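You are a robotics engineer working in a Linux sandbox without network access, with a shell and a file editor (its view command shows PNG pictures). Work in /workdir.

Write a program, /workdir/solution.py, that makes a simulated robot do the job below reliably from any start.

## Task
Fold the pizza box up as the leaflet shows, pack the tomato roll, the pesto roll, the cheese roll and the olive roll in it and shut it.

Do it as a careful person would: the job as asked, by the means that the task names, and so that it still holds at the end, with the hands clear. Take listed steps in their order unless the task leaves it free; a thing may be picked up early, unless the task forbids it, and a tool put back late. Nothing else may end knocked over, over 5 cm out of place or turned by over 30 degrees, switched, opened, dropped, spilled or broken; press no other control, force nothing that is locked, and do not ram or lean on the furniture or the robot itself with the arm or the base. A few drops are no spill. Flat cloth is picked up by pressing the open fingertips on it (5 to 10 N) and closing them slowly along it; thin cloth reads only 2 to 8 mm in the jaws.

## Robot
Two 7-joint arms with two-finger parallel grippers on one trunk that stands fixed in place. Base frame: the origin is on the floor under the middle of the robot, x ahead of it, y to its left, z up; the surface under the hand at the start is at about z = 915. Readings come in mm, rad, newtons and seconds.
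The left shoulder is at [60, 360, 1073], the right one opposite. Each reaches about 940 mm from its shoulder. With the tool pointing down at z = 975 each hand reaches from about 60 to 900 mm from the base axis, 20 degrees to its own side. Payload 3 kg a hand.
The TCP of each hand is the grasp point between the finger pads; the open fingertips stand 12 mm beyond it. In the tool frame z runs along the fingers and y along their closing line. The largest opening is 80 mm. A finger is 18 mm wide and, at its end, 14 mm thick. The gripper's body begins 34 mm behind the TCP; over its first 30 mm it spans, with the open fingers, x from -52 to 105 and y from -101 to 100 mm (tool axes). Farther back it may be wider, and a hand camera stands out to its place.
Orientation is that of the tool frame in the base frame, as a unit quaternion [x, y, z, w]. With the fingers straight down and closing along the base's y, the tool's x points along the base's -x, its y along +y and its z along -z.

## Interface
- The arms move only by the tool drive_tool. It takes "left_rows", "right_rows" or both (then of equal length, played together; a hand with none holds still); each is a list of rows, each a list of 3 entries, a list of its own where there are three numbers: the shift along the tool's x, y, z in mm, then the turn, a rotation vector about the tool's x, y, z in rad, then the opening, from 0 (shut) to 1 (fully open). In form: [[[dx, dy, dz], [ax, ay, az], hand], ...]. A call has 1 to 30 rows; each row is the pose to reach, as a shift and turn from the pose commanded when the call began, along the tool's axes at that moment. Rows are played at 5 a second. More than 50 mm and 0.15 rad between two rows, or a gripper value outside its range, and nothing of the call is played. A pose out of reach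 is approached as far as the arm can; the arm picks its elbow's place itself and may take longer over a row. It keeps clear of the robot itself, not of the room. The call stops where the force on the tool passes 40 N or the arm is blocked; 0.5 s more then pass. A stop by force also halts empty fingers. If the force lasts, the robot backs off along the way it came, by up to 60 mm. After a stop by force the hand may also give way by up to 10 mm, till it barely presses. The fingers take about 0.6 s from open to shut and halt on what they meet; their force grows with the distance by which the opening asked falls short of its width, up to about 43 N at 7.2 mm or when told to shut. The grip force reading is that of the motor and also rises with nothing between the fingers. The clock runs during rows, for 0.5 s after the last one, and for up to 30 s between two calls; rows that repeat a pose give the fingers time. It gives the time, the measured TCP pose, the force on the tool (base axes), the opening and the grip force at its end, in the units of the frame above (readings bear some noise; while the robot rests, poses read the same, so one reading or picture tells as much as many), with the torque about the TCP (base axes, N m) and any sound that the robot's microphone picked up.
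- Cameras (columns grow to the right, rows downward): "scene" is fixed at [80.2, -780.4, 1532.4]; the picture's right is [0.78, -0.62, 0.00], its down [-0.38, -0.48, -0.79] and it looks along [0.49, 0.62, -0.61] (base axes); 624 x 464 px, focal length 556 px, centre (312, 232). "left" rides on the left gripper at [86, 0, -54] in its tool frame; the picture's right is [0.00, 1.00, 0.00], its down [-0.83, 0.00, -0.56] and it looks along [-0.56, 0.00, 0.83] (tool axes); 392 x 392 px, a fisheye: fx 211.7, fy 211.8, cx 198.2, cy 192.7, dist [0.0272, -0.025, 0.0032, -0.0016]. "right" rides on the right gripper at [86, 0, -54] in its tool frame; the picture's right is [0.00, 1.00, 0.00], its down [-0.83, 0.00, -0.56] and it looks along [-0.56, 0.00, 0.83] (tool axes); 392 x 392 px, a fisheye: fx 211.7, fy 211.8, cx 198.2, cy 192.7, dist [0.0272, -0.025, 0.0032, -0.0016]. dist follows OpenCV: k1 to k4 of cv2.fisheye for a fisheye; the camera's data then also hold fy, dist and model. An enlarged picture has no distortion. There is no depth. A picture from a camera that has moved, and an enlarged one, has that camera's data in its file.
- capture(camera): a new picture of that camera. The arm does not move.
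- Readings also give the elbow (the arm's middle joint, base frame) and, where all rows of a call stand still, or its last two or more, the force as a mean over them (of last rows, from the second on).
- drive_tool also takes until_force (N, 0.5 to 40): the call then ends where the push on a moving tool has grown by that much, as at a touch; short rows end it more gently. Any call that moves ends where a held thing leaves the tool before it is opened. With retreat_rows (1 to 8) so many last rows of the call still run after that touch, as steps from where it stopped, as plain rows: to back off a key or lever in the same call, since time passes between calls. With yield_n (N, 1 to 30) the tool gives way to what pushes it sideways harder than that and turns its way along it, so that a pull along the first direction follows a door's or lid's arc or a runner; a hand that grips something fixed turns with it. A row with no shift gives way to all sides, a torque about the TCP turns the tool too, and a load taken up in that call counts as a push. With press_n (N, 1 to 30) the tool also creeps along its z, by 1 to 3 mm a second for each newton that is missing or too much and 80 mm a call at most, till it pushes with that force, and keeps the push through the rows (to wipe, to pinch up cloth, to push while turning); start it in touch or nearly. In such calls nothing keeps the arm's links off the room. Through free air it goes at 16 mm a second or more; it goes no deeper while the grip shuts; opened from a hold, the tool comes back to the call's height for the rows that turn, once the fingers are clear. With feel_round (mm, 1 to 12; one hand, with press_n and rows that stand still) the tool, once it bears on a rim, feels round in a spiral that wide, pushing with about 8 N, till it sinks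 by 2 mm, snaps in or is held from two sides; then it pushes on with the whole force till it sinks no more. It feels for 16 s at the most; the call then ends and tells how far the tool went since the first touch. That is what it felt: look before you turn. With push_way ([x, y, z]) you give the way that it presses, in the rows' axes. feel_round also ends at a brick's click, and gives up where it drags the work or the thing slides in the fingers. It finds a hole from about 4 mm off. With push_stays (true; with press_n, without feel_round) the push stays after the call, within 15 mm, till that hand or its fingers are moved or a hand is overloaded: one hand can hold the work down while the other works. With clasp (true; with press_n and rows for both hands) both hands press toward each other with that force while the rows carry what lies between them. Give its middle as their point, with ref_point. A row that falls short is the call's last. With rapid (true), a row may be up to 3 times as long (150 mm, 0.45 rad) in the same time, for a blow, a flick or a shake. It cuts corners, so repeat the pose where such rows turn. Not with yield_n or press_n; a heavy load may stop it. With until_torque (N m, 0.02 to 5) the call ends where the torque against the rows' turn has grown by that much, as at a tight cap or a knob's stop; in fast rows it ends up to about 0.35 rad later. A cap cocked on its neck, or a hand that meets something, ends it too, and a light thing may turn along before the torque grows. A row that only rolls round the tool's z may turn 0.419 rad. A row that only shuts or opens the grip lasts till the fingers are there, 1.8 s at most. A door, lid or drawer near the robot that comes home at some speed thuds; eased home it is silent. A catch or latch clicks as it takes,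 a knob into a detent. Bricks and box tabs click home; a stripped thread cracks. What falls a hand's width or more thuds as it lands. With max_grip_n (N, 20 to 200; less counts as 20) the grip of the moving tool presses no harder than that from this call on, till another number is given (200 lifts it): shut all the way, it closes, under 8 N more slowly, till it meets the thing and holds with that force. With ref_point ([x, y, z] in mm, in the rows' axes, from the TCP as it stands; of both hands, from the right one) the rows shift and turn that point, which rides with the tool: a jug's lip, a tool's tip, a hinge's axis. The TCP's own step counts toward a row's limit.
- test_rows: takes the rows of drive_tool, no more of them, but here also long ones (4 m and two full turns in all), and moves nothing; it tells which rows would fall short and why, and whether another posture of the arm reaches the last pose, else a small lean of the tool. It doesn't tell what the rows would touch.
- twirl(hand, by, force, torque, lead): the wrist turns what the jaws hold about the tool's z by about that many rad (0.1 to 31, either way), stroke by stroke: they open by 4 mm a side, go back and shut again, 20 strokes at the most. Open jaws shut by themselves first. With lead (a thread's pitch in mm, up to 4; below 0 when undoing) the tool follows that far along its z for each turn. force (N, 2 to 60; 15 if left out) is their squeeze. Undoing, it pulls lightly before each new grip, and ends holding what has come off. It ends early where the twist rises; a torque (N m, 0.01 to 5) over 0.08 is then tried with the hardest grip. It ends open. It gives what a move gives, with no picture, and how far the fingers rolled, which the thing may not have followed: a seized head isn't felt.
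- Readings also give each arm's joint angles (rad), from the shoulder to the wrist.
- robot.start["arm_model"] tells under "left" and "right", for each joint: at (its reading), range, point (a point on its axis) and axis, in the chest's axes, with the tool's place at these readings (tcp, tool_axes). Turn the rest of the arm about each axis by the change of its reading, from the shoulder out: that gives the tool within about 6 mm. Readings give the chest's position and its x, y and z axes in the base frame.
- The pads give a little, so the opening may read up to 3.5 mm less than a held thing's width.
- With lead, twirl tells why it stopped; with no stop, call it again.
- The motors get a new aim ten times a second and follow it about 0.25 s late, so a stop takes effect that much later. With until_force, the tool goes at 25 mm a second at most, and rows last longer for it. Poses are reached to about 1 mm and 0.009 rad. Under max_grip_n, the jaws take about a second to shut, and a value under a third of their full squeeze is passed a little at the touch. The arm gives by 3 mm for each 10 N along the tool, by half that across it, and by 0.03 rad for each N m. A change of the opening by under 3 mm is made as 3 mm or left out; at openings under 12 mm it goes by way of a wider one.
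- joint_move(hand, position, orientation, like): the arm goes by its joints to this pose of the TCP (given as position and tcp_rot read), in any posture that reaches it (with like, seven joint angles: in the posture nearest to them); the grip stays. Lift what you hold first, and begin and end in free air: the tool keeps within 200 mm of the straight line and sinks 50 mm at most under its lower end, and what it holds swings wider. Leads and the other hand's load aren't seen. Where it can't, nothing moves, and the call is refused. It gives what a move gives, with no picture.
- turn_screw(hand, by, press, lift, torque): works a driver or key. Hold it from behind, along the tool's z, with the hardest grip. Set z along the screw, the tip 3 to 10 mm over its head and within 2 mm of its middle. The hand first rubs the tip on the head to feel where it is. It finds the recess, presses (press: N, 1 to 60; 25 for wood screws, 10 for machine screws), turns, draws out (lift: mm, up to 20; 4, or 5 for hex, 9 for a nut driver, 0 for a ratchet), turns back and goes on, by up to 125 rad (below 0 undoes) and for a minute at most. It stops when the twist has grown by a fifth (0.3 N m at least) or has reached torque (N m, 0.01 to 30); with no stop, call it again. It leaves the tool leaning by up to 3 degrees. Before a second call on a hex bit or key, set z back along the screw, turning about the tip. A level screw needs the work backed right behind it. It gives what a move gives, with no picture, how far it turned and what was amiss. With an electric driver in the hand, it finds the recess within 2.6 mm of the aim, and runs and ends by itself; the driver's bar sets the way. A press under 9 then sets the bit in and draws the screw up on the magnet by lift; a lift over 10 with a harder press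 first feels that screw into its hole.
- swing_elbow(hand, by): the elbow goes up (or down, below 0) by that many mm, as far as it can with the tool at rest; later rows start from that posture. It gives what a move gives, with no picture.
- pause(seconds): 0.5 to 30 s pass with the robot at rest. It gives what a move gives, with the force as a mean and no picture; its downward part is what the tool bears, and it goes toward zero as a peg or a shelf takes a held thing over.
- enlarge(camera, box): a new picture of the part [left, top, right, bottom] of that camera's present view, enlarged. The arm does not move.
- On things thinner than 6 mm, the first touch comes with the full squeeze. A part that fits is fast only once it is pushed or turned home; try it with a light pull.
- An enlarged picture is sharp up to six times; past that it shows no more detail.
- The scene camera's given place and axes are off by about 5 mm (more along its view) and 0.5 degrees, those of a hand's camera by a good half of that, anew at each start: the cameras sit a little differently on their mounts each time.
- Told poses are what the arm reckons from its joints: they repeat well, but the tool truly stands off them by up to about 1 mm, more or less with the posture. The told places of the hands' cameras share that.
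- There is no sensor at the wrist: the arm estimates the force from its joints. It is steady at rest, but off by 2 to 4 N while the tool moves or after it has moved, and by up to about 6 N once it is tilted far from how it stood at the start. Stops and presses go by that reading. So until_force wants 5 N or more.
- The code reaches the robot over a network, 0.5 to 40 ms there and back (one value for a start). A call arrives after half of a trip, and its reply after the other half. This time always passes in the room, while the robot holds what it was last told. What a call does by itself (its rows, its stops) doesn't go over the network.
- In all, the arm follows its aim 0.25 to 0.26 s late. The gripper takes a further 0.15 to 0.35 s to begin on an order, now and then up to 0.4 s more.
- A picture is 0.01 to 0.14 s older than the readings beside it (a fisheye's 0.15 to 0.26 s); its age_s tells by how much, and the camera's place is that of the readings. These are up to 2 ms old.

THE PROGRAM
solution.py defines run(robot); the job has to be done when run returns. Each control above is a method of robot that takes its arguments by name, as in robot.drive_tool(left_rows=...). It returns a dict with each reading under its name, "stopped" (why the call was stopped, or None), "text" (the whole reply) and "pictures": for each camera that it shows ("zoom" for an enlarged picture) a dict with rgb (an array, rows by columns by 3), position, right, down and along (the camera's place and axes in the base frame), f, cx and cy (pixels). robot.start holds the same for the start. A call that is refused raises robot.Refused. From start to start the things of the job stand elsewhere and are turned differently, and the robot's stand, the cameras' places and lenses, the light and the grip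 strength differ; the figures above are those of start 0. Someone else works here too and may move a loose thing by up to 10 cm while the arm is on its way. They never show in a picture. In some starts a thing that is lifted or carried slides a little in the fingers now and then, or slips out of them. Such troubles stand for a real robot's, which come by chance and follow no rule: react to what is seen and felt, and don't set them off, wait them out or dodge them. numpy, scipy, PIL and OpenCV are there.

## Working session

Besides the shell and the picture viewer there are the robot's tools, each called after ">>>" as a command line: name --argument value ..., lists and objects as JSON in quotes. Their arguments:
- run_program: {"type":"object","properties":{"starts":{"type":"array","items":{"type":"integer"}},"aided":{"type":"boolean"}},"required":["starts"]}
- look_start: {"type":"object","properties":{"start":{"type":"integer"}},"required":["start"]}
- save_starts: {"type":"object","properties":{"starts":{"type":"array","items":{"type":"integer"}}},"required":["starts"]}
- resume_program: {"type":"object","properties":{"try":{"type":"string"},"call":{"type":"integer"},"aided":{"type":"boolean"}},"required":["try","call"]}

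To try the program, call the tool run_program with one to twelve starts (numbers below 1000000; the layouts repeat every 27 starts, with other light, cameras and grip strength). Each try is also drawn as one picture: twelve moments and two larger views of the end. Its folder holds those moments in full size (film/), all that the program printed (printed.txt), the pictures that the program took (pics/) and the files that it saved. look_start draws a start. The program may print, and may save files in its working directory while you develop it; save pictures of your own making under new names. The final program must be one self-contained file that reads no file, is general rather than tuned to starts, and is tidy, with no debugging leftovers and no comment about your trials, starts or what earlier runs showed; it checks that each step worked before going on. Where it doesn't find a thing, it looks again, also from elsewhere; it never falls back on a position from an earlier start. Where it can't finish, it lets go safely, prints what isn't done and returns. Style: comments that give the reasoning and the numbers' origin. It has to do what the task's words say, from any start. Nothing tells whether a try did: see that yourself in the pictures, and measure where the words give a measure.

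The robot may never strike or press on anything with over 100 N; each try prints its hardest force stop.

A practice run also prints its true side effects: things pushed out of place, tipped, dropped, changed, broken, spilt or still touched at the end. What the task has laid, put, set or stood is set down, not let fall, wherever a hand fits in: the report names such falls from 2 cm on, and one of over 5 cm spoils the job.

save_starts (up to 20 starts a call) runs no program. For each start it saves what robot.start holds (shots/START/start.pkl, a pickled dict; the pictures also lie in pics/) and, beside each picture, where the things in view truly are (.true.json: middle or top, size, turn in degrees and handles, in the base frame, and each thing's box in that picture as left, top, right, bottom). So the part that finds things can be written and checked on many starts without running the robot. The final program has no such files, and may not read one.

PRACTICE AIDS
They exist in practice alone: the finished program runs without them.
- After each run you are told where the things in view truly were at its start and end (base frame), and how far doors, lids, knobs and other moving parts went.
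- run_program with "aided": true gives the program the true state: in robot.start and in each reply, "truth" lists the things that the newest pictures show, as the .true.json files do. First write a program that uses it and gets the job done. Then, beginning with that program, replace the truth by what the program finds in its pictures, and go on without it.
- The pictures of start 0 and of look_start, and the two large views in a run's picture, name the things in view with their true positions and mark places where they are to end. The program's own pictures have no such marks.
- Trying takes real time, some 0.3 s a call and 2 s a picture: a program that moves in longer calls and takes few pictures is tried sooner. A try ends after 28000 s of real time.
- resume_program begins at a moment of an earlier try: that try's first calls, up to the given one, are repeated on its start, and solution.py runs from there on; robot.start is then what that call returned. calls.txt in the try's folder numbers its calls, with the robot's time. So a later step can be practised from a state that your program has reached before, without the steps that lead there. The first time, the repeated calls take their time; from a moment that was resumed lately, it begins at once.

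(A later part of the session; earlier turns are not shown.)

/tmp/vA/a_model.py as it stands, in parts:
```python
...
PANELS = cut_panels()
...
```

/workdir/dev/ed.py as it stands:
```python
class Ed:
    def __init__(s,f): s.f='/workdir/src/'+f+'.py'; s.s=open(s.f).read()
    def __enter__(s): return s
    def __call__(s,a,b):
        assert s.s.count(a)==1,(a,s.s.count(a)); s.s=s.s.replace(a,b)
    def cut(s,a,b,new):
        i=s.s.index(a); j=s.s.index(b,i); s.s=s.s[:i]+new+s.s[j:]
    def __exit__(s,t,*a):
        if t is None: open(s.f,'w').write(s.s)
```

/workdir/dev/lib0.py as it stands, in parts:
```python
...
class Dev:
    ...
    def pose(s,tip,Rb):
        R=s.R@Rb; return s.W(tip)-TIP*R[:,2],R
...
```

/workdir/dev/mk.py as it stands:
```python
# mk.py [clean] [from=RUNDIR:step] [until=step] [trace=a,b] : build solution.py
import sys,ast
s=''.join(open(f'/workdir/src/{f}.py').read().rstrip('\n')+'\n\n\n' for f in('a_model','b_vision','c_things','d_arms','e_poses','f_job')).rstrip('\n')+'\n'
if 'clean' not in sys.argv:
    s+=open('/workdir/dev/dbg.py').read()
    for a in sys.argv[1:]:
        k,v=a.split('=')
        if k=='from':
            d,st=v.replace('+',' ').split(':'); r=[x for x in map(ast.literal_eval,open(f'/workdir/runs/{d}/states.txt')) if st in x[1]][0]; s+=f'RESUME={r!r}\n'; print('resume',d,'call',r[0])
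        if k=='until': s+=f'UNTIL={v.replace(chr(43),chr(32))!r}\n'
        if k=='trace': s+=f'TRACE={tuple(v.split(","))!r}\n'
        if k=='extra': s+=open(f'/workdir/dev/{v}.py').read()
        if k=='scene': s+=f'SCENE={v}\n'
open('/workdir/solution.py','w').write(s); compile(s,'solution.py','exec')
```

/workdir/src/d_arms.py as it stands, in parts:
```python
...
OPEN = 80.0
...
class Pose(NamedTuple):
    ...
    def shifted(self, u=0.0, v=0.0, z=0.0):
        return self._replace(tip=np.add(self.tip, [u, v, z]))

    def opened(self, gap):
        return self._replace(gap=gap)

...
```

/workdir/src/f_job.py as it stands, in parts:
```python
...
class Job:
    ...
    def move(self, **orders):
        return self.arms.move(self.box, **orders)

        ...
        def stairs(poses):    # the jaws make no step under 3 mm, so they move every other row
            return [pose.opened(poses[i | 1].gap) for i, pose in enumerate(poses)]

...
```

```bash
cd /workdir; python3 dev/sum.py '095_*' | cut -c1-260; for s in 698897 166812; do echo; awk '/^== fold in the far wing/{p=1} /^== fold in the near wing/{p=0} p' runs/095_start$s/log.txt | cut -c1-230 | head -32; done
```

```text
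095_start102905 share (0.59, 'he cheese roll', '346') err 0 F (25, 'seat_tabs') jm 0 swing 5 seat 6 tuck 5
095_start128443 share (0.65, 'ld in the flap', '246') err 0 F (26, 'seat_tabs') jm 0 swing 5 seat 6 tuck 5
095_start166812 share (0.57, 'ld in the flap', '273') err 0 F (29, 'fold_on_lid') jm 0 swing 5 seat 6 tuck 5 stop#225:fold_on_lid
095_start267193 share (0.62, ' near back ear', '192') err 0 F (23, 'seat_tabs') jm 0 swing 5 seat 6 tuck 5
095_start380170 share (0.53, 'the pesto roll', '306') err 0 F (25, 'seat_tabs') jm 0 swing 5 seat 6 tuck 5
095_start573264 share (0.6, 'ld in the flap', '255') err 0 F (28, 'seat_tabs') jm 0 swing 5 seat 8 tuck 5
095_start647332 share (0.65, 'the pesto roll', '315') err 0 F (25, 'seat_tabs') jm 0 swing 6 seat 6 tuck 5
095_start66620 share (0.65, 'ld in the flap', '266') err 0 F (25, 'seat_tabs') jm 0 swing 5 seat 6 tuck 5
095_start698897 share (0.59, 'ld in the flap', '258') err 0 F (26, 'fold_on_lid') jm 0 swing 5 seat 6 tuck 5 stop#213:fold_on_lid
095_start85701 share (0.52, 'ld in the flap', '271') err 0 F (26, 'seat_tabs') jm 0 swing 5 seat 6 tuck 5
095_start898164 share (0.5, 'ront wall over', '181') err 0 F (26, 'fold_on_lid') jm 0 swing 5 seat 6 tuck 5
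095_start948488 share (0.64, 'the pesto roll', '298') err 0 F (25, 'fold_on_lid') jm 0 swing 5 seat 6 tuck 5

== fold in the far wing call 204 t 388
  at [ 647.5 -112.8  178.6] depth 60.0
    m205 fold_on_lid:1414 t392 L [ 35.2 -93.1  20.1] e [ 0.1 -0.7 -0.4] F [-0.9  2.  -0.4] w 9.2 g 43.8 R [-86.3 193.6 112. ] e [ 0.2 -0.1  0.8] F [-0.3  1.2  0.1] w 80.0 g 0.2  
    m206 fold_on_lid:1415 t394 R [-86.3 240.7  22.4] e [0.2 0.7 0. ] F [ 0.3  0.1 -0.2] w 80.0 g 0.1  
    m207 fold_on_lid:1416 t395 R [-68.  240.6  22.6] e [0.5 0.6 0.2] F [-0.6  1.5 -0.3] w 80.0 g 0.1  
    m208 fold_on_lid:1417 t396 L [ 34.7 -89.2  19.7] e [-0.5 -0.4 -0.3] F [-0.2  0.2  0.6] w 9.2 g 43.8  
    m209 fold_on_lid:1419 t398 R [-67.  241.7   4.8] e [0.7 1.7 0.8] F [-0.7  4.9  0.6] w 80.0 g 0.0  
    m210 fold_on_lid:1422 t400 R [-67.4 241.2   1.9] e [ 0.4  1.2 -2.1] F [ 3.7  3.1 19.4] w 80.1 g 0.2  
    m211 fold_on_lid:1423 t406 R [-44.4 240.8   9.8] e [-2.2  0.8 -2.3] F [-2.9  5.1 20. ] w 28.6 g 0.1  
    m212 fold_on_lid:1424 t410 R [-44.4 240.8   9.5] e [-2.2  0.8 -2.6] F [ 0.2  4.3 21.7] w 28.7 g 0.2  
    m213 fold_on_lid:1425 t412 R [-48.4 240.8  15.2] e [ 1.7  0.8 -0.7] F [0.5 2.8 4.6] w 42.4 g 0.7 STOP stopped in row 9 (right hand): the force on the tool passed its limit at 40 N (the readings are from after the 
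!! fold in the far wing: stopped in row 9 (right hand): the force on the tool passed its limit at 40 N (the readings are from after the stop); the commanded pose is now the measured one
    m214 withdraw:1705 t414 R [-49.1 240.5  17.7] e [-0.7 -0.2  2.5] F [0.9 2.7 3. ] w 58.2 g 0.0  
    m215 withdraw:1705 t415 R [-30.5 241.1  59.4] e [ 1.   0.6 -2.8] F [ 1.5  1.7 -0.8] w 58.3 g 0.0  
    m216 withdraw:1705 t417 R [-30.3 240.8 213. ] e [ 1.2  0.3 -2. ] F [ 1.2  2.1 -1.5] w 58.3 g 0.0  
    m217 rest:929 t421 R [ 70.6 400.7 261. ] e [ 0.6  0.7 -3. ] F [ 1.3  0.8 -0.3] w 80.0 g 0.0  
    m218 back_off:1716 t422 L [ 34.8 -89.5  19.8] e [-0.3 -0.7 -0.2] F [-1.2  0.8 -0.1] w 9.2 g 44.6  
    m219 let_go:1088 t424 L [ 34.8 -89.4  19.7] e [-0.4 -0.6 -0.3] F [-1.3  0.9 -0.7] w 34.2 g 0.0  
    m220 let_go:1089 t424 L [ 34.8 -88.9  79.7] e [-0.4 -0.1 -0.3] F [-0.4  0.3 -0.2] w 34.2 g 0.0  
    m221 withdraw:1705 t426 L [ 35.  -89.   79.9] e [-0.2 -0.1 -0.1] F [-0.1  0.6  0.1] w 50.2 g 0.0  
    m222 withdraw:1705 t427 L [ 34.7 -88.9 130.8] e [-0.5 -0.1  0.8] F [-2.   0.7 -0.7] w 50.2 g 0.2  
    m223 withdraw:1705 t428 L [ 35.1 -88.8 214.6] e [-0.1  0.1 -0.4] F [ 0.3  0.  -0.3] w 50.2 g 0.1  
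    m224 rest:929 t431 L [  71.  -499.9  264.9] e [1.  0.1 0.9] F [0.3 2.6 1.3] w 80.0 g 0.1  
    m225 look:936 t433 R [-10.  210.6 191.4] e [ 0.8 -0.  -2.6] F [ 0.2  1.3 -0.1] w 80.0 g 0.0  
  #226 fit ok [ 647.5 -112.1  179.1] share 0.78 doubt 0.6 back:5/ wing-:88/  | 

== fold in the far wing call 216 t 400
  at [ 385.6 -218.3  180.2] depth 100.0
    m217 fold_on_lid:1414 t404 L [ 30.  -93.2  20.3] e [ 0.3 -0.1 -0. ] F [-1.4 -0.9  0.2] w 9.1 g 43.2 R [-86.  195.6 109.3] e [ 0.5  0.6 -0.7] F [ 0.5 -0.2  1.7] w 80.0 g 0.1  
    m218 fold_on_lid:1415 t406 R [-86.3 241.1  22.2] e [ 0.2  1.1 -0.2] F [ 1.6 -1.2  0.5] w 80.0 g 0.0  
    m219 fold_on_lid:1416 t407 R [-68.5 240.9  21.8] e [-0.   0.9 -0.6] F [ 0.2 -0.5  0. ] w 80.0 g 0.0  
    m220 fold_on_lid:1417 t408 L [ 29.6 -89.8  20.1] e [-0.1 -0.3  0.1] F [-0.1 -1.1 -1.4] w 9.1 g 43.5  
    m221 fold_on_lid:1419 t410 R [-67.2 241.5   4.2] e [0.6 1.5 0.2] F [-0.8 -0.2  2.8] w 80.0 g 0.1  
    m222 fold_on_lid:1422 t412 R [-67.3 241.5   1.5] e [ 0.5  1.5 -2.5] F [ 3.7 -1.8 19. ] w 80.0 g 0.1  
    m223 fold_on_lid:1423 t418 R [-43.6 241.1   9.3] e [-1.4  1.1 -2.8] F [-3.2 -0.8 21.4] w 28.5 g 0.0  
    m224 fold_on_lid:1424 t422 R [-43.6 241.1   9.2] e [-1.4  1.1 -2.9] F [-3.4 -1.6 22.6] w 28.5 g 0.1  
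    m225 fold_on_lid:1425 t423 R [-45.6 241.1  12.9] e [ 4.5  1.1 -3.1] F [ 0.1 -1.2  5.1] w 36.3 g 1.6 STOP stopped in row 5 (right hand): the force on the tool passed its limit at 40 N (the readings are from after the 
!! fold in the far wing: stopped in row 5 (right hand): the force on the tool passed its limit at 40 N (the readings are from after the stop); the commanded pose is now the measured one
    m226 withdraw:1705 t425 R [-46.4 240.8  15.1] e [-0.8 -0.3  2.2] F [-1.1  0.4  5.7] w 52.2 g 0.0  
    m227 withdraw:1705 t426 R [-29.8 240.7  57.3] e [ 0.3  0.1 -3.1] F [-1.8 -0.4 -0.2] w 52.6 g 1.0  
    m228 withdraw:1705 t428 R [-29.3 241.5 212.7] e [ 0.8  0.9 -2.3] F [ 0.6 -1.2 -0.5] w 52.4 g 0.0  
    m229 rest:929 t432 R [ 70.8 400.3 261.3] e [ 0.8  0.3 -2.7] F [-0.2 -1.9  0.6] w 80.0 g 0.0  
    m230 back_off:1716 t433 L [ 29.1 -89.   20.2] e [-0.6  0.5  0.2] F [-0.  -0.2 -1.1] w 9.1 g 43.1  
    m231 let_go:1088 t434 L [ 29.1 -89.   20.1] e [-0.6  0.5  0.1] F [ 0.3 -0.2 -1.1] w 34.2 g 0.1  
    m232 let_go:1089 t435 L [ 29.3 -89.8  79.9] e [-0.4 -0.2 -0.1] F [ 0.2 -1.3 -1.8] w 34.2 g 0.1  
    m233 withdraw:1705 t437 L [ 29.3 -89.6  80.2] e [-0.4 -0.   0.2] F [ 0.4 -1.3 -1.3] w 50.2 g 0.0  
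    m234 withdraw:1705 t438 L [ 29.3 -89.7 130. ] e [-0.4 -0.1  0. ] F [-0.7 -0.3 -1.9] w 50.2 g 0.0  
    m235 withdraw:1705 t439 L [ 29.9 -89.6 215. ] e [ 0.2 -0.   0. ] F [-0.6 -2.  -2.4] w 50.2 g 0.1  
    m236 rest:929 t442 L [  71.  -499.4  263.2] e [ 1.   0.6 -0.8] F [-1.1 -0.8 -0.8] w 80.0 g 0.1  
    m237 look:936 t444 R [ -9.9 211.1 191.9] e [ 0.9  0.5 -2.1] F [2.1 0.2 0.8] w 80.0 g 0.1  
  #238 fit ok [ 385.5 -218.6  180.3] share 0.84 doubt 0.5 back:3/ wing-:90/  | 
```

```bash
cd /workdir && python3 - <<'E'
exec(open('/workdir/dev/ed.py').read())
with Ed('f_job') as e:
    e("""        self.move(right=stairs(way[-2:-14:-1]), **press)
        # Opened while they still press, the fingers would jam on the lid.
""","""        # Fingers that open while they press tend to jam on the lid: so half the push while the
        # panel springs back, and none after that.
        self.move(right=stairs(way[-2:-14:-1]), press_n=10, push_stays=True)
""")
E
python3 dev/mk.py from=095_start166812:fold+in+the+far+wing until=raise+the+lid; sed -n 1,200p dev/dbg.py | head -130
```

```text
resume 095_start166812 call 216


# ===== development harness (not part of the program) =====
import pickle, base64, traceback
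np.set_printoptions(precision=1, suppress=True, linewidth=200)
_log = open('log.txt', 'w')
def L(*a):
    _log.write(' '.join(str(x) for x in a) + '\n'); _log.flush()
def _tn(name):
    if isinstance(name, str):
        return 'pizza box ' + {'front': 'front wall', 'top': 'wall top', 'inner': 'inner wall', 'back': 'back wall', 'lid': 'lid', 'flap': 'lid flap'}[name]
    side = 'right' if name[1] == 1 else 'left'
    return f'pizza box {side} ' + ('side' if name[0] == 'side' else 'lid wing' if name[0] == 'wing' else ('back' if name[2] == 1 else 'front') + ' ear')
class Spy:
    def __init__(s, r, n=0):
        s.r = r; s.n = n; s.start = r.start; s.Refused = r.Refused; s.T = {}; s.t = r.start.get('t', 0)
    def __getattr__(s, k):
        def call(**a):
            s.n += 1
            r = getattr(s.r, k)(**a)
            s.t = r.get('t', s.t); s.last = r
            if r.get('truth') and r.get('pictures'): s.T = {t['name']: t for t in r['truth']}
            return r
        return call
    def angles(s):
        sh = lambda n: n[10:].replace('right ', 'N').replace('left ', 'F').replace('lid ', '').replace('front ear', 'fe').replace('back ear', 'be').replace(' wall', '').replace('wall ', '')
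        return ' '.join(f"{sh(n)}={t['now']:.0f}" for n, t in sorted(s.T.items()) if 'now' in t and n.startswith('pizza') and abs(t['now']) > .5)
def _err(job, fr=None):
    b = job.robot.T.get('pizza box'); fr = fr or job.box
    if not b: return ''
    d = fr.from_room([*b['centre'][:2], TABLE])
    return f"true-est u {d[0]:.1f} v {d[1]:.1f} yaw {wrap(b['yaw'] - fr.yaw):.1f} tilt {b['tilt']}"
def _wrap(cls, name, after):
    f = getattr(cls, name)
    def g(s, *a, **k):
        r = f(s, *a, **k); after(s, r, *a, **k); return r
    setattr(cls, name, g)
_fits = []
_fit_box = fit_box
def fit_box(*a, **k):
    f = _fit_box(*a, **k); _fits.append(f); return f
_jfit = Job.fit
def _fit(s, view, anywhere=False):
    _fits.clear(); free = list(s.unsure); other = dict(s.unsure); before = (tuple(s.box), dict(s.angles)); r = _jfit(s, view, anywhere)
    f = next((f for f in _fits if f.frame is s.box), None) or max(_fits, key=lambda f: f.share)
    pickle.dump(dict(lens=dict(view.lens), white=view.white, mount=view.mount.copy(), frame=tuple(f.frame), angles=dict(f.angles), free=free, other=other, before=before, T=s.robot.T), open(f'v{s.robot.n}.pkl', 'wb'))
    sh = lambda k: k if isinstance(k, str) else k[0] + ''.join('+' if x > 0 else '-' for x in k[1:])
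    L(f"  #{s.robot.n} fit {'ok' if r else 'BAD'} {np.array(f.frame)} share {f.share:.2f} doubt {f.doubt:.1f}", *[f"{sh(k)}:{(s.angles if r else f.angles)[k]:.0f}/{s.robot.T.get(_tn(k), {}).get('now', '')}" for k in free], _err(s, f.frame), '|', s.robot.angles())
    return r
Job.fit = _fit
_wrap(Job, 'calibrate', lambda s, r, h, v: L('  calib', h, s.cameras[h].mount, f'share {_fits[-1].share:.2f}', _err(s)))
_wrap(Job, 'measure_room', lambda s, r: L('  room', *[s.counter.to_room([0, s.room[w], 0])[1].round() for w in (FRONT, BACK)], 'counter', np.array(s.counter)))
_wrap(Job, 'slide', lambda s, r, *a, **k: L('  at', np.array(s.box), 'depth', -s.counter.from_room([s.box.x, s.box.y, TABLE])[0].round()))
_wrap(Job, 'count_packed', lambda s, r: L('  packed', np.array(s.packed).tolist(), 'astray', np.array(s.astray).tolist()))
_wrap(Job, 'loose_rolls', lambda s, r: L('  loose', np.round(r).tolist(), 'true', [s.box.from_room(s.robot.T[k + ' roll']['centre']).round().tolist() for k in FILLINGS if k + ' roll' in s.robot.T]))
_print = print
def print(*a):
    L('!!', *a); _print(' '.join(map(str, a))[:170])
_mv = Arms.move; _jl = open('joints.txt', 'w')
def _move(s, frame, **k):
    hs = [h for h in SHOULDERS if h in k]; aim = {h: k[h][-1] for h in hs}
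    who = [f for f in traceback.extract_stack() if f.name not in ('move', '_move')][-1]
    try: return _mv(s, frame, **k)
    finally:
        r = s.reading; o = []
        for h in hs:
            m = frame.from_room(s.measured(h, 0).tip)
            o.append(f"{h[0].upper()} {m} e {m - aim[h].tip} F {frame.axes.T @ r[h + '_ft_force']} w {r[h + '_gripper_width']} g {r[h + '_grip_force']}")
        x = [l for l in r['text'].split('\n') if l.startswith('heard') or 'reach' in l]
        L(f"    {'M' if x else 'm'}{s.robot.n} {who.name}:{who.lineno} t{r['t']:.0f}", *o, ('STOP ' + r['stopped'][:110]) if r['stopped'] else '', x or '')
        _jl.write(f"{s.robot.n} {who.name}:{who.lineno} " + ' '.join(f"{h[0].upper()} q {np.array(r[h + '_joint angles'])} el {np.round(r[h + '_elbow']).astype(int)}" for h in SHOULDERS) + '\n'); _jl.flush()
        if TRACE and who.name in TRACE:
            s.robot.capture(camera='scene'); L('      >', s.robot.angles())
Arms.move = _move
TRACE = (); RESUME = None; UNTIL = None; SCENE = False
_att = Job.attempt; _steps = Job.steps; _init = Job.__init__; _sf = open('states.txt', 'w')
class _Until(Exception): pass
def _attempt(job, title, action, check):
    st = {k: (tuple(v) if isinstance(v, Frame) else v) for k, v in job.__dict__.items() if k in ('box', 'counter', 'angles', 'unsure', 'room', 'holder', 'packed', 'astray')}
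    st['cameras'] = {h: tuple(c) for h, c in job.cameras.items()}
    st['aim'] = {h: tuple(p) for h, p in job.arms.aim.items()}; st['clicks'] = job.arms.clicks
    st['start'] = {k: v for k, v in job.robot.start.items() if k.endswith(('_position', '_tcp_rot', 'angles'))}
    _sf.write(repr((job.robot.n, title, base64.b64encode(pickle.dumps(st)).decode())) + '\n'); _sf.flush()
    if UNTIL and UNTIL in title: raise _Until
    L(f'== {title} call {job.robot.n} t {job.robot.t:.0f}')
    _att(job, title, action, check)
    if SCENE: job.robot.capture(camera='scene'); L('  end', job.robot.angles(), _err(job))
def _jsteps(job):
    st = _steps(job)
    return st[[s[0] for s in st].index(RESUME[1]):] if RESUME else st
def _jinit(job, robot):
    _init(job, robot)
    if RESUME:
        st = pickle.loads(base64.b64decode(RESUME[2])); robot.start.update(st.pop('start'))
        job.arms.reading = robot.last; job.arms.aim = {h: Pose(*p) for h, p in st.pop('aim').items()}; job.arms.clicks = st.pop('clicks')
        job.__dict__.update(st); job.unsure = {k: job.angles[k] for k in job.unsure}; job.cameras = {h: Camera(*c) for h, c in job.cameras.items()}; job.box = Frame(*job.box); job.counter = job.counter and Frame(*job.counter)
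Job.attempt = _attempt; Job.steps = _jsteps; Job.__init__ = _jinit
_run = run; _spy = []
def run(robot):
    spy = Spy(robot, RESUME[0] if RESUME else 0); _spy[:] = [spy]
    if RESUME:
        spy.start = dict(spy.pause(seconds=0.5)); spy.start['pictures'] = {h: {'rgb': np.zeros((392, 392, 3))} for h in SHOULDERS}
    try: _run(spy)
    except _Until: pass
    except Exception as e:
        print('CRASH', repr(e)[:120], [f'{f.name}:{f.lineno}' for f in traceback.extract_tb(e.__traceback__)][-4:]); L(traceback.format_exc())
    spy.capture(camera='scene'); L('  end t', spy.t, spy.angles())
_fr = find_rolls
def find_rolls(view, frame, around, reach):
    r = _fr(view, frame, around, reach)
    if reach == 90: L('  near rolls', np.round([x.spot - around for x in r]).tolist(), 'true', [np.round(frame.from_room(t['centre'])[:2] - around, 1).tolist() for n, t in _spy[0].T.items() if n.endswith(' roll') and np.abs(frame.from_room(t['centre'])[:2] - around).max() < 20])
    return r
```

>>> resume_program --try "095_start166812" --call 216

```text
start 166812: the program ran to its end; ended at 508 s after 56 calls; force stops 1, the hardest at 40 N; side effects: none; picture: runs/096_start166812/film.png
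truly, at the start (base frame, mm): pizza box middle [534.0, -223.0, 916.0], turned 176.0 degrees; tomato roll middle [368.0, 130.0, 929.0], turned -180.0 degrees; pizza box inside top [534.0, -224.0, 918.0], turned 176.0 degrees; pesto roll middle [452.0, 131.0, 929.0], turned -110.0 degrees; cheese roll middle [368.0, 214.0, 929.0], turned -40.0 degrees; olive roll middle [452.0, 215.0, 929.0], turned 30.0 degrees; toaster lever middle [686.0, 90.0, 1041.0], slid to -0.0 (shut 0.0, open 76.0); kitchen scale tare button middle [576.0, 227.0, 934.0], slid to -0.0 (shut 0.0, open 2.0); pizza box right side middle [423.0, -214.0, 916.0], turned to 0.0 degrees (shut 90.0, open 0.0); toaster middle [717.0, 90.0, 1010.0], turned -90.0 degrees; kettle lid middle [711.0, 529.0, 1130.0], turned to -0.0 degrees (shut 0.0, open 82.0); kitchen scale middle [660.0, 285.0, 924.0], turned -88.0 degrees; pizza box front wall middle [542.0, -107.0, 916.0], turned to -0.0 degrees (shut 90.0, open 0.0); pizza box back wall middle [525.0, -338.0, 916.0], turned to -0.0 degrees (shut 90.0, open 0.0); pizza box left side middle [644.0, -231.0, 916.0], turned to 0.0 degrees (shut 90.0, open 0.0); pizza box right back ear middle [415.0, -329.0, 916.0], turned to 0.0 degrees (shut 90.0, open 0.0)
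truly, at the end (base frame, mm): pizza box middle [377.0, -216.0, 916.0], turned 180.0 degrees; tomato roll middle [368.0, 130.0, 929.0], turned -180.0 degrees; pizza box inside top [377.0, -218.0, 918.0], turned 180.0 degrees; pesto roll middle [452.0, 131.0, 929.0], turned -110.0 degrees; cheese roll middle [368.0, 214.0, 929.0], turned -40.0 degrees; olive roll middle [452.0, 215.0, 929.0], turned 30.0 degrees; pizza box lid flap middle [375.0, -540.0, 936.0], turned to 53.5 degrees (shut 90.0, open 0.0); pizza box left lid wing middle [457.0, -445.0, 938.0], turned to 90.9 degrees (shut 90.0, open 0.0); pizza box lid middle [376.0, -442.0, 919.0], turned to -1.1 degrees (shut 90.0, open 0.0); pizza box right lid wing middle [294.0, -445.0, 938.0], turned to 90.4 degrees (shut 90.0, open 0.0); cracker box flap middle [458.0, -710.0, 1125.0], turned to -0.0 degrees (shut 0.0, open 190.0); pizza box back wall middle [376.0, -332.0, 917.0], turned to 1.9 degrees (shut 90.0, open 0.0); pizza box left back ear middle [436.0, -305.0, 941.0], turned to 88.4 degrees (shut 90.0, open 0.0); pizza box right back ear middle [316.0, -306.0, 941.0], turned to 86.1 degrees (shut 90.0, open 0.0); cracker box middle [458.0, -715.0, 1020.0], turned 180.0 degrees; small baking tin middle [410.0, 172.0, 920.0], turned -180.0 degrees
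truly, parts that move: toaster lever slides from 0 (shut) to 76 (open) mm: -0 at the start, -0 to -0 on the way, -0 at the end; kitchen scale tare button slides from 0 (shut) to 2 (open) mm: -0 at the start, -0 to -0 on the way, -0 at the end; pizza box right side turns from 90 (shut) to 0 (open) degrees: 0 at the start, -0.2 to 101.1 on the way, 89 at the end; kettle lid turns from 0 (shut) to 82 (open) degrees: -0 at the start, -0 to -0 on the way, -0 at the end; pizza box front wall turns from 90 (shut) to 0 (open) degrees: -0 at the start, -0 to 90.6 on the way, 89.4 at the end; pizza box back wall turns from 90 (shut) to 0 (open) degrees: -0 at the start, -2.7 to 6.4 on the way, 1.9 at the end; pizza box left side turns from 90 (shut) to 0 (open) degrees: 0 at the start, 0 to 136.6 on the way, 89.1 at the end; pizza box right back ear turns from 90 (shut) to 0 (open) degrees: 0 at the start, 0 to 151.1 on the way, 86.1 at the end
fold in the flap: stopped in row 5 (right hand): the force on the tool passed its limit at 40 N (the readings are from after the stop); the commanded pose is now the meas
```

```bash
cd /workdir && grep -E "^==|fold_on_lid|fit" runs/096_start166812/log.txt | cut -c1-170; sed -n 1,3p runs/096_start166812/calls.txt | cut -c1-300; grep -n "" runs/096_start166812/calls.txt | sed -n 250,256p | cut -c1-600
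```

```text
== fold in the far wing call 217 t 401
    m218 fold_on_lid:1414 t404 L [ 29.5 -93.1  20.3] e [-0.1 -0.1 -0. ] F [-1.6 -2.2 -1. ] w 9.1 g 43.1 R [-85.6 195.4 109.8] e [ 0.9  0.4 -0.3] F [ 0.1 -1.   1. ] w 80.0
    m219 fold_on_lid:1415 t406 R [-86.  241.5  22.7] e [0.5 1.5 0.3] F [ 1.7 -1.3  0. ] w 80.0 g 0.1  
    m220 fold_on_lid:1416 t407 R [-68.6 240.5  22.2] e [-0.1  0.5 -0.2] F [-0.5 -0.8  0.7] w 80.0 g 0.1  
    m221 fold_on_lid:1417 t408 L [ 29.5 -90.6  20.1] e [-0.1 -1.   0.1] F [-0.  -1.6 -1.3] w 9.1 g 42.8  
    m222 fold_on_lid:1419 t410 R [-67.1 241.8   4.4] e [0.6 1.8 0.4] F [0.3 2.1 1. ] w 80.0 g 0.0  
    m223 fold_on_lid:1422 t412 R [-67.3 241.7   1.6] e [ 0.5  1.7 -2.4] F [ 2.1  0.3 19.6] w 80.0 g 0.6  
    m224 fold_on_lid:1423 t418 R [-43.9 241.7   9.5] e [-1.7  1.7 -2.6] F [-1.8 -0.5 20.3] w 28.7 g 0.1  
    m225 fold_on_lid:1424 t422 R [-43.9 241.7   9.3] e [-1.7  1.7 -2.8] F [-2.  -0.9 21.3] w 28.7 g 0.1  
    m226 fold_on_lid:1427 t425 R [-47.9 241.8  13.9] e [ 2.2  1.8 -2.1] F [ 1.6  2.3 10.9] w 46.5 g 0.4  
    m227 fold_on_lid:1429 t426 R [-47.7 241.3  25.3] e [ 2.4  1.3 -6.6] F [-0.4 -1.2 -0.9] w 46.5 g 0.6  
    m228 fold_on_lid:1431 t427 R [-51.1 220.7  78.5] e [ 3.1  1.4 -6.2] F [ 0.7  0.1 -0.8] w 70.5 g 0.1  
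  #230 fit ok [ 385.1 -218.   180.2] share 0.78 doubt 0.5 back:2/ wing-:90/  | 
== fold in the near wing call 230 t 431
  #233 fit ok [ 516.8 -219.1  179.8] share 0.76 doubt 0.4  | 
    m234 fold_on_lid:1414 t439 L [ 30.2 -95.1  20.2] e [ 0.  -0.8  0.1] F [-0.1 -0.6 -0.8] w 9.1 g 42.4 R [ 86.7 217.   83.3] e [ 0.1 -0.2  0.2] F [0.7 0.1 2.3] w 79.4 g 
    m235 fold_on_lid:1415 t440 R [ 86.9 239.8  23. ] e [ 0.4 -0.2  0.6] F [ 2.5 -1.6  1. ] w 79.4 g 0.0  
    m236 fold_on_lid:1416 t441 R [ 68.8 239.8  23.2] e [ 0.3 -0.2  0.8] F [ 2.  -0.7  1.1] w 79.4 g 0.1  
    m237 fold_on_lid:1417 t442 L [ 30.5 -91.3  20.2] e [ 0.3 -0.6  0.2] F [ 0.5 -1.8 -1.1] w 9.1 g 43.1  
    m238 fold_on_lid:1419 t444 R [ 67.7 240.6   5.3] e [-0.   0.6  1.3] F [ 2.   0.  -0.1] w 79.6 g 0.0  
    m239 fold_on_lid:1422 t446 R [ 67.5 241.    1.6] e [-0.3  1.  -2.4] F [ 7.5 -0.1 20.7] w 80.0 g 1.4  
    m240 fold_on_lid:1423 t452 R [ 41.6 241.    8.5] e [-0.6  1.  -3.5] F [10.1 -1.  24.6] w 27.2 g 0.2  
    m241 fold_on_lid:1424 t456 R [ 41.4 241.    8.5] e [-0.8  1.  -3.5] F [10.2 -0.7 23.9] w 27.2 g 0.1  
    m242 fold_on_lid:1427 t459 R [ 46.5 240.8  13.7] e [-3.6  0.8 -2.3] F [-2.7  1.3  9.2] w 46.5 g 0.8  
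    m243 fold_on_lid:1429 t460 R [ 48.3 239.7  25.5] e [-1.8 -0.3 -6.4] F [ 1.6 -0.7 -1.3] w 46.5 g 0.8  
    m244 fold_on_lid:1431 t461 R [ 51.7 219.4  78.2] e [-2.4  0.2 -6.5] F [ 1.2 -1.  -0.4] w 70.5 g 0.0  
  #246 fit ok [ 516.5 -218.5  180.2] share 0.64 doubt 0.7 back:1/ wing+:90/  | 
== fold in the flap call 246 t 465
  #249 fit ok [ 375.6 -217.7  179.9] share 0.80 doubt 0.4  | 
    m250 fold_on_lid:1414 t473 L [ 29.3 -94.   20.3] e [ 0.3 -0.1  0.1] F [ 0.5 -2.5  2.1] w 9.1 g 42.9 R [  0.4 281.8 125.9] e [ 0.4 -0.   0.8] F [ 1.6 -2.3  0.4] w 79.4
    m251 fold_on_lid:1415 t475 R [  1.2 317.4  23.5] e [ 1.2 -0.2  1.1] F [ 1.5 -1.4 -0.3] w 79.4 g 0.0  
    m252 fold_on_lid:1416 t476 R [  0.6 299.6  23. ] e [0.6 0.1 0.6] F [ 0.4 -0.1  0.3] w 79.4 g 0.2  
    m253 fold_on_lid:1417 t477 L [ 29.4 -90.9  20.1] e [ 0.4 -0.5  0.1] F [-0.1 -2.1 -0.1] w 9.1 g 43.2  
    m254 fold_on_lid:1419 t479 R [  0.2 298.9   5.8] e [0.2 0.1 1.8] F [0.9 2.7 4.2] w 79.2 g 0.0  
    m255 fold_on_lid:1422 t480 R [  0.2 298.9   1.7] e [ 0.2  0.1 -2.3] F [ 3.1  1.4 18.5] w 79.8 g 1.2  
    m256 fold_on_lid:1423 t484 R [ -0.8 285.7   9.6] e [-0.8  0.4 -4.7] F [ 7.8  6.1 22.9] w 52.1 g 0.0  
    m257 fold_on_lid:1424 t487 R [ -1.  285.5   9.8] e [-1.   0.2 -4.4] F [ 5.6  4.2 21.1] w 52.2 g 0.0  
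    m258 fold_on_lid:1427 t489 R [ -1.2 288.3  10.2] e [-1.2 -8.8  4.8] F [0.7 0.  0.5] w 64.0 g 0.1 STOP stopped in row 5 (right hand): the force on the tool passed its 
  #271 fit ok [ 374.3 -217.6  180. ] share 0.60 doubt 0.9 back:1/ flap:58/  | 
1 1.7 s drive_tool
2 4.1 s drive_tool
3 4.1 s capture
250:250 473.0 s drive_tool
251:251 474.7 s drive_tool
252:252 475.8 s drive_tool
253:253 476.9 s drive_tool
254:254 478.6 s drive_tool
255:255 480.4 s drive_tool
256:256 483.7 s drive_tool
```

```bash
cd /workdir && python3 - <<'E'
exec(open('/workdir/dev/ed.py').read())
with Ed('f_job') as e:
    e("""        # Fingers that open while they press tend to jam on the lid: so half the push while the
        # panel springs back, and none after that.
        self.move(right=stairs(way[-2:-14:-1]), press_n=10, push_stays=True)
        off = way[-13].shifted(z=16)
        self.move(right=[off], step=8, hold=1)
        off = off.shifted(*4 * (PANELS[name][1] + Z)).opened(min(OPEN, off.gap + 24))
""","""        # Opened while they still press, the fingers would jam on the lid.  The push has sunk the
        # arm's aim by 6 mm, so 10 mm up they are just clear.
        way = [pose.shifted(z=10) for pose in way[:-14:-1]]
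        self.move(right=way[:1], step=5, hold=1)
        self.move(right=stairs(way[1:]))
        off = way[-1].shifted(*4 * PANELS[name][1] + 10 * Z).opened(min(OPEN, way[-1].gap + 24))
""")
E
python3 dev/mk.py from=095_start166812:fold+in+the+far+wing until=set+the+box; grep -n "def fold_on_lid" -A34 src/f_job.py
```

```text
resume 095_start166812 call 216
549:    def fold_on_lid(self, name):
550-        """One finger presses the lid flat; the other takes the panel's edge up on its pad's ledge
551-        and, closing, bends it.  The wings have to keep a right angle to find their way in between
552-        the sides; the flap is steered in by a finger, so 56 degrees will do."""
553-        def stairs(poses):    # the jaws make no step under 3 mm, so they move every other row
554-            return [pose.opened(poses[i | 1].gap) for i, pose in enumerate(poses)]
555-
556-        stroke, result = (2.8, 56) if name == "flap" else (6, 90)
557-        self.slide_for_hook(name, OVER_RAISED_LID)
558-        way = hook_approach(name, max(25, self.angles["back"] + 7))
559-        self.expect("back", 0)
560-        self.expect(name, result)
561-        self.move(left=self.tipped(10), right=way[:2])
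562-        self.move(right=way[1:], step=25)
563-        self.move(right=[hook_on(name, (-65, 42), (25, 8))], step=6)
564-        self.move(left=self.tipped(0), hold=1)
565-        way = [hook_stroke(name, t) for t in np.linspace(0, stroke, 2 * int(2.5 * stroke) + 1)]
566-        self.move(right=[hook_on(name, (-67, 28), (25, 6)), hook_on(name, (-67.5, 16), (25, 5)),
567-                         hook_on(name, (-67.5, 8), (25, 4)), way[0]], step=5)
568-        press = dict(press_n=20, push_stays=True)
569-        self.move(right=way[:1], hold=5, **press)
570-        self.move(right=stairs(way[1:]), **press)
571-        self.move(right=way[-1:], hold=14, **press)
572-        # Opened while they still press, the fingers would jam on the lid.  The push has sunk the
573-        # arm's aim by 6 mm, so 10 mm up they are just clear.
574-        way = [pose.shifted(z=10) for pose in way[:-14:-1]]
575-        self.move(right=way[:1], step=5, hold=1)
576-        self.move(right=stairs(way[1:]))
577-        off = way[-1].shifted(*4 * PANELS[name][1] + 10 * Z).opened(min(OPEN, way[-1].gap + 24))
578-        self.move(right=[off.turned(X, a, BACK_CREASE)._replace(axes=turn(X, a / 2) @ off.axes)
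579-                         for a in (0, 10, 20)], step=30)
580-
581-    def raise_lid(self):
582-        """Pressing the lid flat has undone the back wall's fold; this makes it good."""
583-        self.slide_for_hook("flap", OVER_LID)
```

>>> resume_program --try "095_start166812" --call 216

```text
start 166812: the program ran to its end; ended at 515 s after 54 calls; force stops 0; side effects: pizza box front is still touched; pizza box inner is still touched; picture: runs/097_start166812/film.png
truly, at the start (base frame, mm): pizza box middle [534.0, -223.0, 916.0], turned 176.0 degrees; tomato roll middle [368.0, 130.0, 929.0], turned -180.0 degrees; pizza box inside top [534.0, -224.0, 918.0], turned 176.0 degrees; pesto roll middle [452.0, 131.0, 929.0], turned -110.0 degrees; cheese roll middle [368.0, 214.0, 929.0], turned -40.0 degrees; olive roll middle [452.0, 215.0, 929.0], turned 30.0 degrees; toaster lever middle [686.0, 90.0, 1041.0], slid to -0.0 (shut 0.0, open 76.0); kitchen scale tare button middle [576.0, 227.0, 934.0], slid to -0.0 (shut 0.0, open 2.0); pizza box right side middle [423.0, -214.0, 916.0], turned to 0.0 degrees (shut 90.0, open 0.0); toaster middle [717.0, 90.0, 1010.0], turned -90.0 degrees; kettle lid middle [711.0, 529.0, 1130.0], turned to -0.0 degrees (shut 0.0, open 82.0); kitchen scale middle [660.0, 285.0, 924.0], turned -88.0 degrees; pizza box front wall middle [542.0, -107.0, 916.0], turned to -0.0 degrees (shut 90.0, open 0.0); pizza box back wall middle [525.0, -338.0, 916.0], turned to -0.0 degrees (shut 90.0, open 0.0); pizza box left side middle [644.0, -231.0, 916.0], turned to 0.0 degrees (shut 90.0, open 0.0); pizza box right back ear middle [415.0, -329.0, 916.0], turned to 0.0 degrees (shut 90.0,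 open 0.0)
truly, at the end (base frame, mm): pizza box middle [376.0, -215.0, 917.0], turned -180.0 degrees; tomato roll middle [368.0, 130.0, 929.0], turned -180.0 degrees; pizza box inside top [376.0, -217.0, 918.0], turned -180.0 degrees; pesto roll middle [452.0, 131.0, 929.0], turned -110.0 degrees; cheese roll middle [368.0, 214.0, 929.0], turned -40.0 degrees; olive roll middle [452.0, 215.0, 929.0], turned 30.0 degrees; pizza box right front ear middle [318.0, -127.0, 941.0], turned to 89.6 degrees (shut 90.0, open 0.0); pizza box inner wall middle [375.0, -130.0, 941.0], turned to 92.4 degrees (shut 90.0, open 0.0); pizza box front wall middle [375.0, -123.0, 941.0], turned to 89.5 degrees (shut 90.0, open 0.0); pizza box wall top middle [375.0, -126.0, 965.0], turned to 88.2 degrees (shut 90.0, open 0.0); pizza box right side middle [289.0, -215.0, 941.0], turned to 89.0 degrees (shut 90.0, open 0.0); pizza box left side middle [462.0, -215.0, 941.0], turned to 89.1 degrees (shut 90.0, open 0.0); pizza box lid flap middle [376.0, -490.0, 1060.0], turned to 53.4 degrees (shut 90.0, open 0.0); pizza box right back ear middle [316.0, -305.0, 941.0], turned to 86.3 degrees (shut 90.0, open 0.0); pizza box right lid wing middle [293.0, -410.0, 1010.0], turned to 88.7 degrees (shut 90.0, open 0.0); pizza box left back ear middle [436.0, -304.0, 941.0], turned to 88.7 degrees (shut 90.0, open 0.0)
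truly, parts that move: toaster lever slides from 0 (shut) to 76 (open) mm: -0 at the start, -0 to -0 on the way, -0 at the end; kitchen scale tare button slides from 0 (shut) to 2 (open) mm: -0 at the start, -0 to -0 on the way, -0 at the end; pizza box right side turns from 90 (shut) to 0 (open) degrees: 0 at the start, 0 to 89.1 on the way, 89 at the end; kettle lid turns from 0 (shut) to 82 (open) degrees: -0 at the start, -0 to -0 on the way, -0 at the end; pizza box front wall turns from 90 (shut) to 0 (open) degrees: -0 at the start, -0 to 90 on the way, 89.5 at the end; pizza box back wall turns from 90 (shut) to 0 (open) degrees: -0 at the start, -5.9 to 35.4 on the way, 34.6 at the end; pizza box left side turns from 90 (shut) to 0 (open) degrees: 0 at the start, 0 to 89.1 on the way, 89.1 at the end; pizza box right back ear turns from 90 (shut) to 0 (open) degrees: 0 at the start, 0 to 90 on the way, 86.3 at the end
```

```bash
cd /workdir && grep -E "^==|fold_on_lid:14(2[4-9]|3)|fit|!!|end t" runs/097_start166812/log.txt | cut -c1-170
```

```text
== fold in the far wing call 217 t 401
    m225 fold_on_lid:1424 t422 R [-43.7 241.9   9.1] e [-1.5  1.9 -3. ] F [-2.  -0.9 21.3] w 28.7 g 0.1  
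    m226 fold_on_lid:1428 t423 R [-42.  241.6  11.8] e [  0.2   1.6 -10.3] F [-0.4  0.8  3.6] w 29.4 g 1.5  
    m227 fold_on_lid:1429 t426 R [-49.6 241.2  14.8] e [  0.5   1.2 -11.2] F [ 0.5 -1.6  4.4] w 46.2 g 1.2  
    m228 fold_on_lid:1431 t427 R [-52.6 220.7  72.2] e [  1.6   1.5 -12.5] F [ 0.2 -0.2 -0.2] w 70.1 g 0.1  
  #230 fit ok [ 385.8 -217.9  180.1] share 0.76 doubt 0.5 back:2/ wing-:90/  | 
== fold in the near wing call 230 t 431
  #233 fit ok [ 515.8 -218.8  179.8] share 0.78 doubt 0.4  | 
    m241 fold_on_lid:1424 t456 R [ 40.8 241.1   8.7] e [-1.4  1.1 -3.3] F [ 6.8 -0.2 22.2] w 29.4 g 0.0  
    m242 fold_on_lid:1428 t458 R [ 41.4 240.5  11.1] e [ -0.8   0.5 -11. ] F [3.2 0.2 3.9] w 27.9 g 1.6  
    m243 fold_on_lid:1429 t461 R [ 48.7 240.2  14.9] e [ -1.4   0.2 -11. ] F [-0.2 -0.5  1.1] w 46.0 g 0.0  
    m244 fold_on_lid:1431 t462 R [ 53.1 219.7  73.1] e [ -1.1   0.4 -11.6] F [ 0.8  0.4 -1.3] w 69.9 g 0.0  
  #246 fit ok [ 516.6 -218.8  179.9] share 0.64 doubt 0.7 back:-0/ wing+:88/  | 
== fold in the flap call 246 t 466
  #249 fit ok [ 374.4 -217.8  179.7] share 0.78 doubt 0.4  | 
    m257 fold_on_lid:1424 t488 R [ -1.3 286.1   9.9] e [-1.3  0.8 -4.3] F [ 4.2  3.  21.4] w 53.0 g 0.1  
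    m258 fold_on_lid:1428 t489 R [ -0.2 285.4  13. ] e [ -0.2   0.2 -11.3] F [-0.6  2.5  0.6] w 53.6 g 0.2  
    m259 fold_on_lid:1429 t492 R [  0.8 296.4   4. ] e [  0.8  -0.7 -11.4] F [-1.1 -5.4  4.8] w 74.3 g 1.3  
    m260 fold_on_lid:1431 t494 R [  0.3 280.4  83.2] e [  0.3   0.2 -12.4] F [-0.1 -0.1 -0.8] w 80.0 g 0.0  
  #262 fit ok [ 373.2 -217.8  180.8] share 0.62 doubt 0.7 back:-1/ flap:59/  | 
== raise the lid call 262 t 495
  #269 fit ok [ 375.2 -216.9  180. ] share 0.78 doubt 0.5 back:34/  | 
  end t 514.9 
```

```bash
cd /workdir && python3 - <<'E'
exec(open('/workdir/dev/ed.py').read())
with Ed('f_job') as e:
    e("""        # arm's aim by 6 mm, so 10 mm up they are just clear.
        way = [pose.shifted(z=10) for pose in way[:-14:-1]]
""","""        # arm's aim by 11 mm, so 14 mm up they are just clear.
        way = [pose.shifted(z=14) for pose in way[:-14:-1]]
""")
    e("""4 * PANELS[name][1] + 10 * Z).opened(min(OPEN, way[-1].gap + 24))""","""4 * PANELS[name][1] + 8 * Z).opened(min(OPEN, way[-1].gap + 24))""")
E
python3 dev/mk.py
```

```text
(no output)
```

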